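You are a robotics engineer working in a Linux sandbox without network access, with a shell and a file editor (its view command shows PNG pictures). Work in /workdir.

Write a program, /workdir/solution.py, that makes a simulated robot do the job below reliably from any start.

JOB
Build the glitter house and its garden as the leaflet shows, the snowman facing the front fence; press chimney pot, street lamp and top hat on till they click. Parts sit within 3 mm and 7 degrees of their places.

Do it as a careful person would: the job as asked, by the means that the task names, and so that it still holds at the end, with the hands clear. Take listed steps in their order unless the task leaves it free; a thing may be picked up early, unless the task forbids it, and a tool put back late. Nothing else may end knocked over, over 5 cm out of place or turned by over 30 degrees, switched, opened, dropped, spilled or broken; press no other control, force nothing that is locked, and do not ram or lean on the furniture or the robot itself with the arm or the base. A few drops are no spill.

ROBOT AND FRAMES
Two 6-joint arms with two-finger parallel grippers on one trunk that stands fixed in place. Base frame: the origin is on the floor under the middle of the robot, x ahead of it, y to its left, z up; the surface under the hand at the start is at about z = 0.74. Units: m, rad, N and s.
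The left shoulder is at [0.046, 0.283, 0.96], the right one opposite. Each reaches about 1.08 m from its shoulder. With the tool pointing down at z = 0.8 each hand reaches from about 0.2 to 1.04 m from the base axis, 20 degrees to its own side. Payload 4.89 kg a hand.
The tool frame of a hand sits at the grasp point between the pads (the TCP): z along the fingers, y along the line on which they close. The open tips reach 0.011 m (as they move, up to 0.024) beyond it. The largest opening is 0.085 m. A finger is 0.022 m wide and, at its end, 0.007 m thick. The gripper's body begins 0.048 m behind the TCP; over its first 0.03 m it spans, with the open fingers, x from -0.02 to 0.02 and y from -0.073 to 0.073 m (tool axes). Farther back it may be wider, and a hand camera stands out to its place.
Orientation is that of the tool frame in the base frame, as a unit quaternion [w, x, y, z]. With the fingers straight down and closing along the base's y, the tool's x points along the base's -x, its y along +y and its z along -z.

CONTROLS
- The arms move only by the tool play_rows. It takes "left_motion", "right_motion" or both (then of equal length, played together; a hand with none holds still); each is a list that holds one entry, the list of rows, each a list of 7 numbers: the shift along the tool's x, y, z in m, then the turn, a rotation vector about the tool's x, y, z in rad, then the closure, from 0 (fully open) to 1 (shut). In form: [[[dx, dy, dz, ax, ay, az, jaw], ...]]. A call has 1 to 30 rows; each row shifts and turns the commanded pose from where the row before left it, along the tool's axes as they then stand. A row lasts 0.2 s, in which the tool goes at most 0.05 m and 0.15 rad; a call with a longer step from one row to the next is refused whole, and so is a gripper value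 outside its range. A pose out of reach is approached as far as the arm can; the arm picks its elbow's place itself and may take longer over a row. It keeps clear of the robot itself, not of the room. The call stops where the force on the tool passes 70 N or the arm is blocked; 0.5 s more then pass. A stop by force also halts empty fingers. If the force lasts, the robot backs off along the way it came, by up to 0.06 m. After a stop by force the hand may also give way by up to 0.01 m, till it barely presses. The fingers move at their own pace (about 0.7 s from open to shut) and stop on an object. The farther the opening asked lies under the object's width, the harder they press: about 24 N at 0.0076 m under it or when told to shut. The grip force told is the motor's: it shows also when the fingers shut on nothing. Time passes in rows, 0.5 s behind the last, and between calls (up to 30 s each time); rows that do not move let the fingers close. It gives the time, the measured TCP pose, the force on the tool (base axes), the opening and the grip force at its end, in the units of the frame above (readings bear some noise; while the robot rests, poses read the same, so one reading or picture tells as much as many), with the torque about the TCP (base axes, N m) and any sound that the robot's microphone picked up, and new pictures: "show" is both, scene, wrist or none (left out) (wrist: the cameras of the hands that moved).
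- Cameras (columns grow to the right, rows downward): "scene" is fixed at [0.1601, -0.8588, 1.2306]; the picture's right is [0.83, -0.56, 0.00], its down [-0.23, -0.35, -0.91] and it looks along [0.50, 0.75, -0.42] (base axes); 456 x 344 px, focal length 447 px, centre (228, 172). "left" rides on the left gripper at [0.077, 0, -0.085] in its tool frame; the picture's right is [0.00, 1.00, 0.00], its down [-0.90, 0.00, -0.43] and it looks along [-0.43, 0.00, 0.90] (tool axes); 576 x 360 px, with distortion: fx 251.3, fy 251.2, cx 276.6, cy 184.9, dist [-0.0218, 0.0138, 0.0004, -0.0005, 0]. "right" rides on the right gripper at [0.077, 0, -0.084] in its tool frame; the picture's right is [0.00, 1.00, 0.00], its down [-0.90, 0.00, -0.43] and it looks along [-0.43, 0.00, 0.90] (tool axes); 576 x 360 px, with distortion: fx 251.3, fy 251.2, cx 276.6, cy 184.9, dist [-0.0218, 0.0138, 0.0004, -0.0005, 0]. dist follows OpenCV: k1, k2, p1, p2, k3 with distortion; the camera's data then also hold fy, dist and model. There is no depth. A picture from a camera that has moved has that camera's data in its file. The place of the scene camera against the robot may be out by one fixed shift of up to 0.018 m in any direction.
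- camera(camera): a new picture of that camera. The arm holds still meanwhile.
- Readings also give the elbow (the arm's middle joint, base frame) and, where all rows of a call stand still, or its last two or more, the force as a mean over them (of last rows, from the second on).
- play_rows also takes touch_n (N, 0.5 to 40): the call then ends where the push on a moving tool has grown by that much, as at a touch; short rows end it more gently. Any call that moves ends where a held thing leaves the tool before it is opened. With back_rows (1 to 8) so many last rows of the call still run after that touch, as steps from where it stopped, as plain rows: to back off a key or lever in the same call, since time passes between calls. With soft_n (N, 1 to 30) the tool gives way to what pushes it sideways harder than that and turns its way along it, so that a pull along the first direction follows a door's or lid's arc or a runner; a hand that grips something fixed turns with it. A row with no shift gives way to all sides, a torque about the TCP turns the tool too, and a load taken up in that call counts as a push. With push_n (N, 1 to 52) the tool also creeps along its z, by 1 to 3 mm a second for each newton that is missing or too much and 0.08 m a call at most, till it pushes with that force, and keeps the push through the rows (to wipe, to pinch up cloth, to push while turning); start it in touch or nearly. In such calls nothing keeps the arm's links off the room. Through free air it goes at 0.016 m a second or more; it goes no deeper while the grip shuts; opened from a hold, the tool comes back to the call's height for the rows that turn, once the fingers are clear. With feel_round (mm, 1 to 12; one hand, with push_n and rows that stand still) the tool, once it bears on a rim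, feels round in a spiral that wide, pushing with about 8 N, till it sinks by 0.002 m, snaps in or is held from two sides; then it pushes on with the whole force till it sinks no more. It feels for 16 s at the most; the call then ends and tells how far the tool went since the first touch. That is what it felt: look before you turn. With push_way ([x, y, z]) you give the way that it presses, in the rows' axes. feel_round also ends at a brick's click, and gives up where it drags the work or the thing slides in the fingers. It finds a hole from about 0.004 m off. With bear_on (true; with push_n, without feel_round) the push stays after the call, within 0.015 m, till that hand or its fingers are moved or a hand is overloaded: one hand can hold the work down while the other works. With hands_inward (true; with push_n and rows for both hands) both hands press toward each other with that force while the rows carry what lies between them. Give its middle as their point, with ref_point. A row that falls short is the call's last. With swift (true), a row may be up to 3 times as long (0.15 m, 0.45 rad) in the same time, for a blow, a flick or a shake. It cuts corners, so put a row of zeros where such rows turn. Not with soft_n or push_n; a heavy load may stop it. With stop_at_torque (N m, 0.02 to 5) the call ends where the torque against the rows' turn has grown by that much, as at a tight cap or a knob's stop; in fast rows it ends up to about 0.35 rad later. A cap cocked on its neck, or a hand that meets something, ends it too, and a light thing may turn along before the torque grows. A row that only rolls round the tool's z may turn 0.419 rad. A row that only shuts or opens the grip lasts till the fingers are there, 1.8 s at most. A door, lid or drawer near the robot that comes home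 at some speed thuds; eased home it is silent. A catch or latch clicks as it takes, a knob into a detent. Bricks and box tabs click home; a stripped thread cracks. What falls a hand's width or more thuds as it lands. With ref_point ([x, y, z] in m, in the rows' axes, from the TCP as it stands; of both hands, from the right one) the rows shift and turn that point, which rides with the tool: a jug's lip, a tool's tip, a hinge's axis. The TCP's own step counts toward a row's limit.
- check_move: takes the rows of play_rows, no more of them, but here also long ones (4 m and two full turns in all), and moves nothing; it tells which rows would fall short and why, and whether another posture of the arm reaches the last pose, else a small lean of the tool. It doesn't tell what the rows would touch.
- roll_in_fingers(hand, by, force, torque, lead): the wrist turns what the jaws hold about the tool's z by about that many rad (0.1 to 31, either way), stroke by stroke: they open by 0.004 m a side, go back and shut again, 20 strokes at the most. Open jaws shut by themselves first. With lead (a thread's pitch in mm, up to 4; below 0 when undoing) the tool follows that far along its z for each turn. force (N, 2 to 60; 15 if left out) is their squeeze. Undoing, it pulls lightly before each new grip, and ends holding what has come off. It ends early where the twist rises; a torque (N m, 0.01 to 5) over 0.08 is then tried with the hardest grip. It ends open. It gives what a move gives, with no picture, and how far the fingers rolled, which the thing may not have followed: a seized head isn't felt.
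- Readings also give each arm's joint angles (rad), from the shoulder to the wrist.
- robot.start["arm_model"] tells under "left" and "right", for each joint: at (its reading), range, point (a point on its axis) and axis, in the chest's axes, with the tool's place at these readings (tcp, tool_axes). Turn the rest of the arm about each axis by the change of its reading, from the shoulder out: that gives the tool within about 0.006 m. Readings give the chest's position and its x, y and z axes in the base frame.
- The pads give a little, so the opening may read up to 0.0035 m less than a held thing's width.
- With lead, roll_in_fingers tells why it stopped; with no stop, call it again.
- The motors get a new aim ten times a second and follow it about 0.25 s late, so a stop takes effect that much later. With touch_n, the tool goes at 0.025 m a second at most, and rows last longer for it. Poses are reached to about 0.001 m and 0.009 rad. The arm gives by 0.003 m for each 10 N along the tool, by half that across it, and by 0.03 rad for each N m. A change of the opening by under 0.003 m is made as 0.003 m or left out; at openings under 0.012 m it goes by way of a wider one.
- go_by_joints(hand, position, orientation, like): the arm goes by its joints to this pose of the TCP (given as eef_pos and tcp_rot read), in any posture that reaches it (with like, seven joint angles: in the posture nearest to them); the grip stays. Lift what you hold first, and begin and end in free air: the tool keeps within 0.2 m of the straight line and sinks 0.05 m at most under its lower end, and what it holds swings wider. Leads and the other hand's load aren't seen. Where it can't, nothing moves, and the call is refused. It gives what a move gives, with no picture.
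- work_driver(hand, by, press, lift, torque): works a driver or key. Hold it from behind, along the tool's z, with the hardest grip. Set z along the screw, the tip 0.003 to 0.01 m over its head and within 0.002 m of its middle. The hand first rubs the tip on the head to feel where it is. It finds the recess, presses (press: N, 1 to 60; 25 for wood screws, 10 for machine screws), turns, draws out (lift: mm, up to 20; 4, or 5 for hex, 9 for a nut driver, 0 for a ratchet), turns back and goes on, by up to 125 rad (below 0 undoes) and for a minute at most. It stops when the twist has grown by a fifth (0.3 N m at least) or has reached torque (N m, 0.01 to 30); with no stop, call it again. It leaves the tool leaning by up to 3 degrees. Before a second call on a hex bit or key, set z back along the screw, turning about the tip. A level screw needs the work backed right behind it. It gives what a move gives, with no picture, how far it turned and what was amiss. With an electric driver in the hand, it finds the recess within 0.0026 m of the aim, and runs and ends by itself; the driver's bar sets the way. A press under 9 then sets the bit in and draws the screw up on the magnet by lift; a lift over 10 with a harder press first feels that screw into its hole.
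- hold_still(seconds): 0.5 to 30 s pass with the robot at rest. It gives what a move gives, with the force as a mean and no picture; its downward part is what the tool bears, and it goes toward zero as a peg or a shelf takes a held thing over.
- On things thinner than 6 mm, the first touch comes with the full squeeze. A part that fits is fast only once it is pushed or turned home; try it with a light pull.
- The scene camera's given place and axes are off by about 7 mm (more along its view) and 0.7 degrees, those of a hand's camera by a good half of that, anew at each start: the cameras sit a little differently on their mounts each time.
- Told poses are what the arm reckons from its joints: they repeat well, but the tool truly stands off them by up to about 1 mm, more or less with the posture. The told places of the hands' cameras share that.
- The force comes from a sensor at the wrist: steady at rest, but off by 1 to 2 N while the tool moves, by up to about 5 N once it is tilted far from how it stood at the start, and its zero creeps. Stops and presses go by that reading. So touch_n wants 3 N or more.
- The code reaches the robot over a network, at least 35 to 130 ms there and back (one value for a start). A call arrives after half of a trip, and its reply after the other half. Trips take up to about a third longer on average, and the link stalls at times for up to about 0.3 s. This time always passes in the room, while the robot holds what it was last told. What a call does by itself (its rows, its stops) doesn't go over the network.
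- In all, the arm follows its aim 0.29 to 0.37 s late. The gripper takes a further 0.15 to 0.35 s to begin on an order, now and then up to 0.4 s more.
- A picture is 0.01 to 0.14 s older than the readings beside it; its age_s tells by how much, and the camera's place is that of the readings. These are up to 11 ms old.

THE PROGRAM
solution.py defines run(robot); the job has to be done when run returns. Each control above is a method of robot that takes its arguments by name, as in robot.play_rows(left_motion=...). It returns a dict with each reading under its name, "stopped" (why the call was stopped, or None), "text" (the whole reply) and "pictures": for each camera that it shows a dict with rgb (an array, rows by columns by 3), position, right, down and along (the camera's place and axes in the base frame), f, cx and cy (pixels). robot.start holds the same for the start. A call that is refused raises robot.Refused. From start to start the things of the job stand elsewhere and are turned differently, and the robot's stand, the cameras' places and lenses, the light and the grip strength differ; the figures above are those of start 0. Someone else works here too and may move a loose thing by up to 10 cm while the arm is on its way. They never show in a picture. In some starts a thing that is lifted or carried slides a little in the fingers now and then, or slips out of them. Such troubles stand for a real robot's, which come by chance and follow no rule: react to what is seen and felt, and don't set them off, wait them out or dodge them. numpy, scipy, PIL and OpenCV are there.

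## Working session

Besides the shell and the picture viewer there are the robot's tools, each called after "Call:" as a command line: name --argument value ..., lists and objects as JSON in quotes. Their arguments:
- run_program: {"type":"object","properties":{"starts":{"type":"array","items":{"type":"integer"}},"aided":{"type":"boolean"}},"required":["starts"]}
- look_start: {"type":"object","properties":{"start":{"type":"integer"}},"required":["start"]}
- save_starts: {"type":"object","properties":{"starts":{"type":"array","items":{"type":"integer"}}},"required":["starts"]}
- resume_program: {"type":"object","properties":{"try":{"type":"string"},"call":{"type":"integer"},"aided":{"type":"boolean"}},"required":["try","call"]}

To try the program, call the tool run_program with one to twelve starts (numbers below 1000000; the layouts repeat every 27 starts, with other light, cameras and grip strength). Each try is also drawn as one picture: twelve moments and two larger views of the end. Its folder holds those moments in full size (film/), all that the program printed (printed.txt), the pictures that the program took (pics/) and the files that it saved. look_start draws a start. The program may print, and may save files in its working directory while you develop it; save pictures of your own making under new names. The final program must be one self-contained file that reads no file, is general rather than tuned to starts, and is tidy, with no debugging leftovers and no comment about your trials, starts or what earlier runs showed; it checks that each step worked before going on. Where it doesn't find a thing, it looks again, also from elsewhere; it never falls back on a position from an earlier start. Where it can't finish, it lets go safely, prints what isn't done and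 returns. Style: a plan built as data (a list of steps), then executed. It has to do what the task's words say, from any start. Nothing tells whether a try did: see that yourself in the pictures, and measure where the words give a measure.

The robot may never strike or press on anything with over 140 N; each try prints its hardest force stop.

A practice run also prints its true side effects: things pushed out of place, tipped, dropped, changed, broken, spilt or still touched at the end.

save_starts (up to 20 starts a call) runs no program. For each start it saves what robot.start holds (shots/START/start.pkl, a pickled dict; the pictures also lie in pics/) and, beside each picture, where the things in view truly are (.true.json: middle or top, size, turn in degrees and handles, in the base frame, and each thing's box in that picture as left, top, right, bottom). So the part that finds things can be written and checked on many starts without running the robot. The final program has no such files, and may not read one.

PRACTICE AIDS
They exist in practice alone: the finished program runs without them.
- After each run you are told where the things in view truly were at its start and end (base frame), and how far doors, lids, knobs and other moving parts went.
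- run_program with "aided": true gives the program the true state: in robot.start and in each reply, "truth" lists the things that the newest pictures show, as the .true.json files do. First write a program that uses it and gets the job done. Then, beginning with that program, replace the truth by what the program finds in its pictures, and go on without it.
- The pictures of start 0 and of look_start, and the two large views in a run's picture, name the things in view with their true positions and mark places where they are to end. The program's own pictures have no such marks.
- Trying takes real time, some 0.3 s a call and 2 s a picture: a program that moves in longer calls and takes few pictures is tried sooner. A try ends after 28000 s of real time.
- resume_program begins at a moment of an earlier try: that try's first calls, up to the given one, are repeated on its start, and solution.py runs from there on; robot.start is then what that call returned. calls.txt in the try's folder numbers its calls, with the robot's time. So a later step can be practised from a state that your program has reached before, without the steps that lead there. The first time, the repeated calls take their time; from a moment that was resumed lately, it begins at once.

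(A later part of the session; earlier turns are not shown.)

View /workdir/v/a.png

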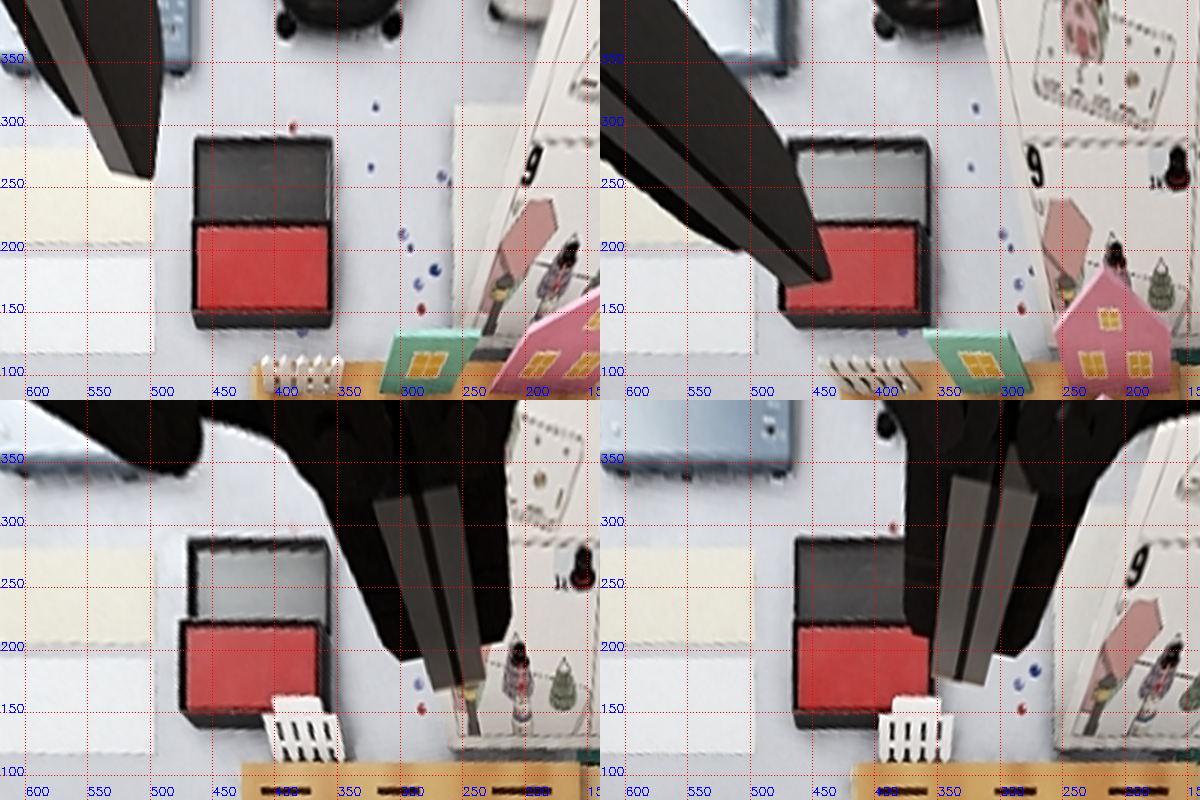

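```bash
cd /workdir && wc -l src/*.py dev/*.py && cat src/00_head.py src/05_solid.py src/10_kit.py src/15_gripper.py
```

```text
   112 src/00_head.py
    86 src/05_solid.py
   183 src/10_kit.py
    48 src/15_gripper.py
    77 src/20_view.py
   127 src/30_plate.py
   268 src/35_parts.py
   163 src/38_find.py
    83 src/40_relief.py
   231 src/50_hand.py
   134 src/60_plan.py
    41 src/65_steps.py
   472 src/70_build.py
    67 dev/base.py
    45 dev/bench.py
    31 dev/c1.py
    26 dev/drops.py
   128 dev/e1.py
    80 dev/e2.py
     6 dev/ed.py
     7 dev/f1.py
    29 dev/f2.py
     8 dev/g1.py
     5 dev/g10.py
    17 dev/g11.py
    13 dev/g2.py
    26 dev/g3.py
     6 dev/g4.py
    16 dev/g5.py
     7 dev/g6.py
    14 dev/g7.py
    21 dev/g8.py
    15 dev/g9.py
     6 dev/h1.py
    10 dev/h10.py
    10 dev/h11.py
    11 dev/h12.py
    11 dev/h2.py
    14 dev/h3.py
    32 dev/h4.py
    18 dev/h5.py
    23 dev/h6.py
    19 dev/h7.py
    14 dev/h8.py
     8 dev/h9.py
    11 dev/k1.py
     7 dev/k2.py
    13 dev/k3.py
    78 dev/lib.py
    13 dev/logtail.py
    13 dev/m1.py
    12 dev/m2.py
    17 dev/m3.py
    18 dev/m4.py
    10 dev/m5.py
     4 dev/m6.py
    10 dev/m7.py
    19 dev/m8.py
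    12 dev/mont.py
    45 dev/p1.py
     8 dev/p2.py
    20 dev/plate0.py
    48 dev/plate1.py
    29 dev/resume.py
    24 dev/s1.py
    20 dev/s2.py
    11 dev/show.py
    12 dev/slides.py
    41 dev/slip.py
    15 dev/smoke.py
    12 dev/steps.py
    22 dev/sum.py
     9 dev/t2.py
     6 dev/t3.py
    16 dev/t_plate.py
    64 dev/trace.py
    40 dev/vis.py
    27 dev/x1.py
    49 dev/x2.py
    17 dev/x3.py
    13 dev/x4.py
    42 dev/x5.py
    16 dev/x6.py
  3611 total
"""Builds the glitter house and its garden, step by step as the leaflet shows.

Lengths are in metres, apart from the tables that describe the kit and the hand, which are in
millimetres. A pose is a 4 x 4 matrix. The kit frame lies in the middle of the base plate's top,
with x toward the back of the garden and z up. Once a hand has seen the plate, it works in that frame.
"""
import contextlib
import functools
import itertools
import math
from collections import namedtuple

import cv2
import numpy as np
from scipy.ndimage import map_coordinates
from scipy.optimize import least_squares
from scipy.spatial import ConvexHull
from scipy.spatial.transform import Rotation

MM = 0.001
DEG = math.pi / 180
UP = np.array([0.0, 0.0, 1.0])
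DOWN = np.diag([-1.0, 1.0, -1.0])


class Trouble(Exception):
    """Something did not work as planned; the step may be tried again."""


# ---------------------------------------------------------------------------- geometry

def unit(v):
    v = np.asarray(v, float)
    return v / np.maximum(np.linalg.norm(v, axis=-1, keepdims=True), 1e-12)


def turn(vector):
    return cv2.Rodrigues(np.asarray(vector, float))[0]


def turn_vector(matrix):
    return Rotation.from_matrix(matrix).as_rotvec()


def yawed(angle):
    return turn([0, 0, angle])


def pitched(angle):
    return turn([0, angle, 0])


def pose(place=(0, 0, 0), axes=np.eye(3)):
    result = np.eye(4)
    result[:3, :3], result[:3, 3] = axes, place
    return result


def inverse(p):
    return pose(-p[:3, :3].T @ p[:3, 3], p[:3, :3].T)


def carry(p, points):
    return np.asarray(points, float) @ p[:3, :3].T + p[:3, 3]


def carry_all(poses, points):
    poses = np.asarray(poses)
    return points @ poses[:, :3, :3].transpose(0, 2, 1) + poses[:, None, :3, 3]


def shifted(p, by):
    return pose(p[:3, 3] + by, p[:3, :3])


def raised(p, by):
    return shifted(p, UP * by)


def nudged(p, change):
    """The pose shifted and turned by six numbers in its own axes."""
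    return p @ pose(change[:3], turn(change[3:6]))


def spun_about(p, point, vector):
    """The pose turned about a point by a rotation vector."""
    spin = turn(vector)
    return pose(point - spin @ point, spin) @ p


def heading(p):
    return math.atan2(p[1, 0], p[0, 0])


def wrapped(angle):
    return (angle + math.pi) % (2 * math.pi) - math.pi


def angle_between(a, b):
    return math.acos(np.clip(unit(a) @ unit(b), -1, 1))


def apart(a, b):
    """The distance and the angle between two poses."""
    change = inverse(a) @ b
    return np.linalg.norm(change[:3, 3]), math.acos(np.clip((np.trace(change) - 2) / 2, -1, 1))


def swing(a, b):
    """The rotation vector of the shortest turn that brings direction a to b."""
    return unit(np.cross(a, b)) * angle_between(a, b)


# ---------------------------------------------------------------------------- solids

class Piece:
    """A convex solid of one colour, made from corners given in millimetres."""

    def __init__(self, corners, colour=None):
        corners = np.asarray(corners, float) * MM
        hull = ConvexHull(corners)
        self.corners, self.colour = corners[hull.vertices], colour
        self.planes = hull.equations[np.unique(hull.equations.round(6), axis=0, return_index=True)[1]]
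        self.faces = corners[hull.simplices]

    def distance(self, points):
        """About how far the points lie outside; negative inside."""
        return (points @ self.planes[:, :3].T + self.planes[:, 3]).max(1)

    def hit(self, origin, rays):
        """How many ray lengths away each ray enters the piece; infinite for a miss."""
        height = self.planes[:, :3] @ origin + self.planes[:, 3]
        slope = rays @ self.planes[:, :3].T
        slope[slope == 0] = 1e-12
        at = -height / slope
        enter = np.where(slope < 0, at, 0).max(1)
        leave = np.where(slope > 0, at, np.inf).min(1)
        return np.where(enter < leave, enter, np.inf)

    def skin(self, spacing):
        """Points all over the surface."""
        points = [self.corners]
        for a, b, c in self.faces:
            count = math.ceil(2 * max(map(np.linalg.norm, (b - a, c - a, c - b))) / spacing)
            i, j = np.triu_indices(count + 1)
            points.append(a + np.outer(i / count, b - a) + np.outer(1 - j / count, c - a))
        points = np.vstack(points[1:])
        thinned = np.unique(np.round(points / spacing), axis=0, return_index=True)[1]
        return np.vstack([self.corners, points[thinned]])


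def box(xs, ys, zs, colour=None):
    return Piece([(x, y, z) for x in xs for y in ys for z in zs], colour)


def slab(xs, outline, colour=None):
    """An outline in y and z, drawn out along x."""
    return Piece([(x, y, z) for x in xs for y, z in outline], colour)


def lathed(colour, *profile, at=(0, 0), sides=20):
    """A round piece from its (radius, height) pairs."""
    angles = np.linspace(0, 2 * math.pi, sides, endpoint=False)
    return Piece([(at[0] + r * math.cos(a), at[1] + r * math.sin(a), z)
                  for r, z in profile for a in angles], colour)


def first_hits(pieces, frame, origin, rays):
    """For each ray the index of the piece that it meets first (or -1), and how far away."""
    local = inverse(frame)
    origin, rays = carry(local, origin), rays @ local[:3, :3].T
    depths = np.array([piece.hit(origin, rays) for piece in pieces])
    nearest = depths.min(0)
    return np.where(np.isfinite(nearest), depths.argmin(0), -1), nearest


class Body:
    """Pieces at a pose."""

    def __init__(self, pieces, frame):
        self.pieces, self.frame = pieces, frame
        corners = carry(frame, np.vstack([piece.corners for piece in pieces]))
        self.low, self.high = corners.min(0), corners.max(0)


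def clearance(points, bodies, limit):
    """The least distance from the points to any of the bodies, up to a limit."""
    least, low, high = limit, points.min(0), points.max(0)
    for body in bodies:
        if np.all(low < body.high + least) and np.all(high > body.low - least):
            near = points[points[:, 2] < body.high[2] + least]
            near = near[np.all((near > body.low - least) & (near < body.high + least), 1)]
            if len(near):
                local = carry(inverse(body.frame), near)
                least = min(least, *(piece.distance(local).min() for piece in body.pieces))
        if least <= 0:
            break
    return least

# ---------------------------------------------------------------------------- the kit (mm)

TABLE_HEIGHT = 0.74
PLATE_HALF = (85, 130)
TABLE, BOARD, RACK = -22, -13, -4

# The plate's slots (x, y, length along x, length along y) and holes (x, y, diameter).
OPENINGS = (
    (-28, -127, 36.5, 5.5), (-64, -83, 5.5, 36.5), (-64, -24, 5.5, 36.5), (-64, 30, 5.5, 26.5),
    (-64, 84, 5.5, 36.5), (40, -4.5, 30.5, 5.5), (40, 64.5, 30.5, 5.5), (10, 30, 5.5, 44.5),
    (70, 30, 5.5, 44.5), (64, -110, 10.5), (64, -50, 10.5), (-4, 96, 10.5), (-4, -76, 26.9),
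    (40, 30, 38.8))
LAMP_PEG = (-28, -14)

# The slots of the rack beside the plate, in which the flat parts come.
RACK_SLOTS = [pose(np.array([x, y, BOARD]) * MM) for y in (202, 295, 380) for x in (-65, 5, 75)]

MOUTHS = [Body([box((-3.5, 3.5), (-23, 23), (8, 9))], slot) for slot in RACK_SLOTS] + [
    Body([box((x - size[0] / 2, x + size[0] / 2), (y - size[-1] / 2, y + size[-1] / 2), (-1, 0))], pose())
    for x, y, *size in OPENINGS]

# What things can rest on.
FLOORS = (
    box((-146, 500), (-1100, 700), (TABLE - 30, TABLE)),
    box((-132, 101), (-438, 428), (TABLE, BOARD)),
    box((-85, 95), (-362, -318), (BOARD, RACK)),
    box((-85, 95), (160, 420), (BOARD, RACK)),
    box((-80, 90), (-140, 130), (BOARD, 0)))

# What stands round the work: pegs, the plate's brackets, leaflet, stamps and paper racks.
FURNITURE = (
    lathed(None, (3, 0), (3, 8), at=LAMP_PEG, sides=8),
    lathed(None, (3, BOARD), (3, BOARD + 8), at=(75, -405), sides=8),
    *(box(xs, ys, (BOARD, RACK)) for xs in ((-87, -60), (75, 98))
      for ys in ((-148, -120), (105, 133))),
    Piece([(x, y, z) for y in (-162, 380) for x, z in ((110, TABLE), (285, 240), (300, TABLE))]),
    *(piece for y in (-240, -340) for piece in (
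        box((138, 180), (y - 35, y + 35), (TABLE, 2)),
        lathed(None, (9, 0), (18, 45), (10, 62), at=(159, y), sides=8))),
    Piece([(x, y, z) for x, y in ((127, -442), (123, -517), (238, -524), (242, -448))
           for z in (TABLE, 17)]),
    box((126, 240), (-508, -455), (17, 96)),
    box((128, 250), (-900, -565), (TABLE, 105)))


def tree(colour, radii):
    """Tiers of 12 mm on a trunk, under a tip of snow."""
    tiers = [lathed(colour, (r - 0.4, z), (r - 0.4, z + 9.5), (upper, z + 12))
             for z, r, upper in zip(itertools.count(8.8, 12), radii, radii[1:] + (6.5,))]
    top = 8.8 + 12 * len(radii)
    return [lathed("wood", (4, 0), (5, 1), (5, 8.8)), *tiers,
            lathed("white", (6.5, top), (0.5, top + 11))]


def panel(colour, tab, *outlines):
    """Flat pieces, 5 mm thick, over a tab."""
    tab_outline = [(y * s, z) for s in (-1, 1) for y, z in
                   ((tab / 2 - 1.5, 0), (tab / 2, 1.5), (tab / 2, 9))]
    return [slab((-2.5, 2.5), outline, colour) for outline in (tab_outline, *outlines)]


def pointed(y, half, bottom, shoulder, top):
    return [(y - half, bottom), (y + half, bottom), (y - half, shoulder), (y + half, shoulder),
            (y, top)]


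def rail(half, bottom, top):
    return [(y, z) for y in (-half, half) for z in (bottom, top)]


def roof_side(side):
    return [slab((-43, 43), [(side * y, z) for y, z in outline], colour) for colour, outline in (
        ("red", ((47.5, 0), (50, 2.2), (13.5, 38), (11.3, 35.8))),
        ("white", ((13.5, 38), (11.3, 35.8), (0, 47), (0, 51.3))))]


SHAPES = {
    "tea light": [lathed("cream", (17.5, 0), (19, 1.5), (19, 21.7)),
                  lathed("ivory", (19, 21.7), (19, 22)), lathed("ivory", (17.5, -0.1), (17.5, 1)),
                  lathed("amber", (2, 22), (3.7, 26.5), (3, 32), (0.4, 39), sides=10)],
    "side wall": panel("mint", 30, rail(27, 9, 58)),
    "door gable": [*panel("pink", 44, pointed(0, 37, 9, 60, 97)),
                   slab((-2.6, 2.6), rail(10, 9, 35) + rail(7.5, 39, 40) + rail(3, 42, 43), "crimson")],
    "back gable": panel("pink", 44, pointed(0, 37, 9, 60, 97)),
    "roof": [*roof_side(-1), *roof_side(1), box((-11, 11), (-11, 11), (42, 70.5), "white"),
             lathed("wood", (3, 70), (3, 76.5), (1.8, 78), sides=10)],
    "chimney pot": [lathed("clay", (7.5, 0), (7.5, 13.5)), lathed("clay", (8.3, 13.5), (8.3, 16)),
                    lathed("black", (4.7, 15), (4.7, 16.1)), lathed("umber", (3.6, -0.1), (3.6, 1))],
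    "tall tree": tree("purple", (18.5, 15.5, 12, 9)),
    "small tree": tree("green", (16.5, 13, 9)),
    "snowman": [lathed("white", (12, 0), (13, 1), (13, 29), (11, 32)),
                lathed("blue", (11.8, 32), (11.8, 36)),
                lathed("white", (10.7, 36), (10.7, 48), (7.5, 51)),
                lathed("wood", (3, 51), (3, 57.5), (1.8, 59), sides=10),
                Piece([(-19, 0, 42), (-9, -2, 42), (-9, 2, 42), (-9, 0, 40), (-9, 0, 44)], "clay")],
    "street lamp": [lathed("black", (8, 0), (8, 12)), lathed("black", (6, 12), (6, 47)),
                    lathed("yellow", (6, 47), (8.5, 50), (8.5, 64)),
                    lathed("black", (9.5, 64), (9.5, 65), (2, 70)),
                    lathed("black", (1.8, 70), (1.8, 74), sides=8)],
    "top hat": [lathed("black", (12, 0), (12, 1.5)), lathed("red", (8.3, 1.5), (8.3, 5.3)),
                lathed("black", (8, 5.3), (8, 16))],
    "gate": panel("red", 26, rail(23, 9, 13), rail(23, 24, 28),
                  *(pointed(y, 4, 9, top - 4, top)
                    for y, top in ((-19, 41), (-6.3, 46), (6.3, 46), (19, 41)))),
    "fence": panel("pale", 36, rail(28, 9, 13), rail(28, 24, 28),
                   *(pointed(y, 4, 9, 34.3, 38.5) for y in (-24, -12, 0, 12, 24))),
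}

# The snowman's buttons and eyes.
COALS = np.array([(-13.1, 0, 14), (-13.1, 0, 19), (-13.1, 0, 24),
                  (-9.9, -4.4, 45.3), (-9.9, 4.4, 45.3)]) * MM

# key, radius: the colour that gives a part away, and the size of that patch; tilts: how the part
# rests on a level top (upright, lying, upside down); turns: how many ways round it looks and fits
# the same (0 for a round part); squeeze: how far under its width the jaws are told to close.
Kind = namedtuple("Kind", "key radius tilts turns squeeze")
KINDS = {
    "roof": Kind("red", 35, (0, 90), 2, 10),
    "tall tree": Kind("purple", 16, (0, 106), 0, 7),
    "small tree": Kind("green", 14, (0, 108), 0, 7),
    "snowman": Kind("blue", 10, (0, 90), 1, 7),
    "street lamp": Kind("yellow", 8, (0, 89), 0, 12),
    "tea light": Kind("ivory", 18, (0, 90, 139), 0, 3.6),
    "chimney pot": Kind("clay", 8, (0, 90, 180), 0, 11),
    "top hat": Kind("black", 9, (0, 105, 180), 0, 11),
    "door gable": Kind("pink", 30, (0, 90), 2, 7),
    "back gable": Kind("pink", 30, (0, 90), 2, 7),
    "side wall": Kind("mint", 24, (0, 90), 2, 7),
    "gate": Kind("red", 18, (0, 90), 2, 7),
    "fence": Kind("pale", 18, (0, 90), 2, 7),
}

# Where the pads may grip, best first: the width there, the ways (degrees) in which the jaws may
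# stand, and the half breadth, bottom and top of the patch that they touch. By its ends, a round
# part is gripped along its axis.
FACES, EDGES, ENDS = (90, 270), (0, 180), (90, -90)
HOLDS = {
    "roof": [(22, (90,), 10, 53, 70), (22, (0,), 10, 53, 70)],
    "tall tree": [(37, (0,), 0, 10, 20)],
    "small tree": [(33, (0,), 0, 10, 20)],
    "snowman": [(26, range(0, 360, 20), 0, 2, 29)],
    "street lamp": [(12, (0,), 0, 13, 46), (16, (0,), 0, 0, 12), (74, ENDS, 2, -2, 2)],
    "tea light": [(38, (0,), 0, 2, 21)],
    "chimney pot": [(15, (0,), 0, 0, 16), (16, ENDS, 4, -4, 4)],
    "top hat": [(16, (0,), 0, 2, 16), (16, ENDS, 4, -4, 4)],
    "door gable": [(5, FACES, 18, 40, 78), (74, EDGES, 2, 12, 58)],
    "back gable": [(5, FACES, 18, 40, 78), (74, EDGES, 2, 12, 58)],
    "side wall": [(5, FACES, 26, 25, 58), (54, EDGES, 2, 12, 58)],
    "gate": [(5, FACES, 22, 12, 38), (46, EDGES, 2, 10, 36)],
    "fence": [(5, FACES, 27, 12, 35), (56, EDGES, 2, 10, 35)],
}

PANELS = [kind for kind, holds in HOLDS.items() if holds[0][1] is FACES]
FIXTURES = [Body([piece], pose()) for piece in FLOORS + FURNITURE]
CORNERS = {kind: np.vstack([piece.corners for piece in pieces]) for kind, pieces in SHAPES.items()}
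MIDDLES = {kind: UP * corners[:, 2].max() / 2 for kind, corners in CORNERS.items()}


@functools.lru_cache(None)
def part_skin(kind):
    return np.vstack([piece.skin(5 * MM) for piece in SHAPES[kind]])


def middle_of(kind, frame):
    return carry(frame, MIDDLES[kind])


def tilt_of(frame):
    return angle_between(frame[:3, 2], UP)


def lowest(kind, frame):
    return carry(frame, CORNERS[kind])[:, 2].min()


def equivalents(kind, frame):
    """The poses in which the part looks and fits the same as in this one."""
    count = 1 if "gable" in kind and tilt_of(frame) < 20 * DEG else KINDS[kind].turns or 24
    if not KINDS[kind].turns and 20 * DEG < tilt_of(frame) < 160 * DEG:
        frame = frame @ pose(axes=yawed(math.atan2(frame[2, 1], frame[2, 0])))
    return np.array([frame @ pose(axes=yawed(2 * math.pi * i / count)) for i in range(count)])



# ---------------------------------------------------------------------------- the gripper (mm)

FULL_GAP = 85.3 * MM
PAD_HALF = 11 * MM

# Palm, camera, the box opposite it, body and wrist, each with the spacing of its test points.
HOUSING = (
    (box((-20, 20), (-30, 30), (-96, -48)), 8),
    (Piece([(x, y, z) for y in (-17, 17)
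            for x, z in ((91, -79), (102, -100), (75, -114), (36, -128), (36, -114), (64, -91))]), 6),
    (box((-57, -30), (-20, 20), (-122, -79)), 6),
    (lathed(None, (34, -88), (43, -98), (43, -160), sides=12), 10),
    (lathed(None, (55, -160), (65, -300), sides=10), 18))


def tip_reach(gap):
    """How far the fingertips stand beyond the tool's origin at this opening."""
    lean = math.asin(gap / MM / 114.3 - 0.103)
    return (57.15 * math.cos(lean) - 32.8) * MM


@functools.lru_cache(None)
def fingers(opening):
    """Pads, their backs and the links in the tool frame, for an opening in whole millimetres."""
    half, tip = opening / 2, tip_reach(opening * MM) / MM
    pad, elbow = (half, half + 7), (10, 64 + 0.17 * opening)
    layers = (
        ((9, pad, tip), (11, pad, tip - 2), (11, pad, tip - 38)),
        ((8, (half + 7, half + 11), tip - 6), (8, (half + 7, half + 14), tip - 12),
         (8, (half + 7, half + 16), tip - 38)),
        ((14, (half + 2, half + 16), tip - 37), (20, (half + 2, half + 27), tip - 45),
         (20, elbow, -66), (20, elbow, -100)))
    return [Piece([(s * x, side * y, z) for x, ys, z in part for y in ys for s in (-1, 1)])
            for part in layers for side in (-1, 1)]


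@functools.lru_cache(None)
def hand_skin(opening):
    """Test points all over the hand and wrist, in the tool frame."""
    spaced = [*zip(fingers(opening), (4, 4, 4, 4, 7, 7)), *HOUSING]
    points = np.vstack([piece.skin(spacing * MM) for piece, spacing in spaced])
    return points[np.all([piece.distance(points) > -MM for piece, _ in spaced], 0)]


def whole_mm(length):
    return round(length / MM)
```

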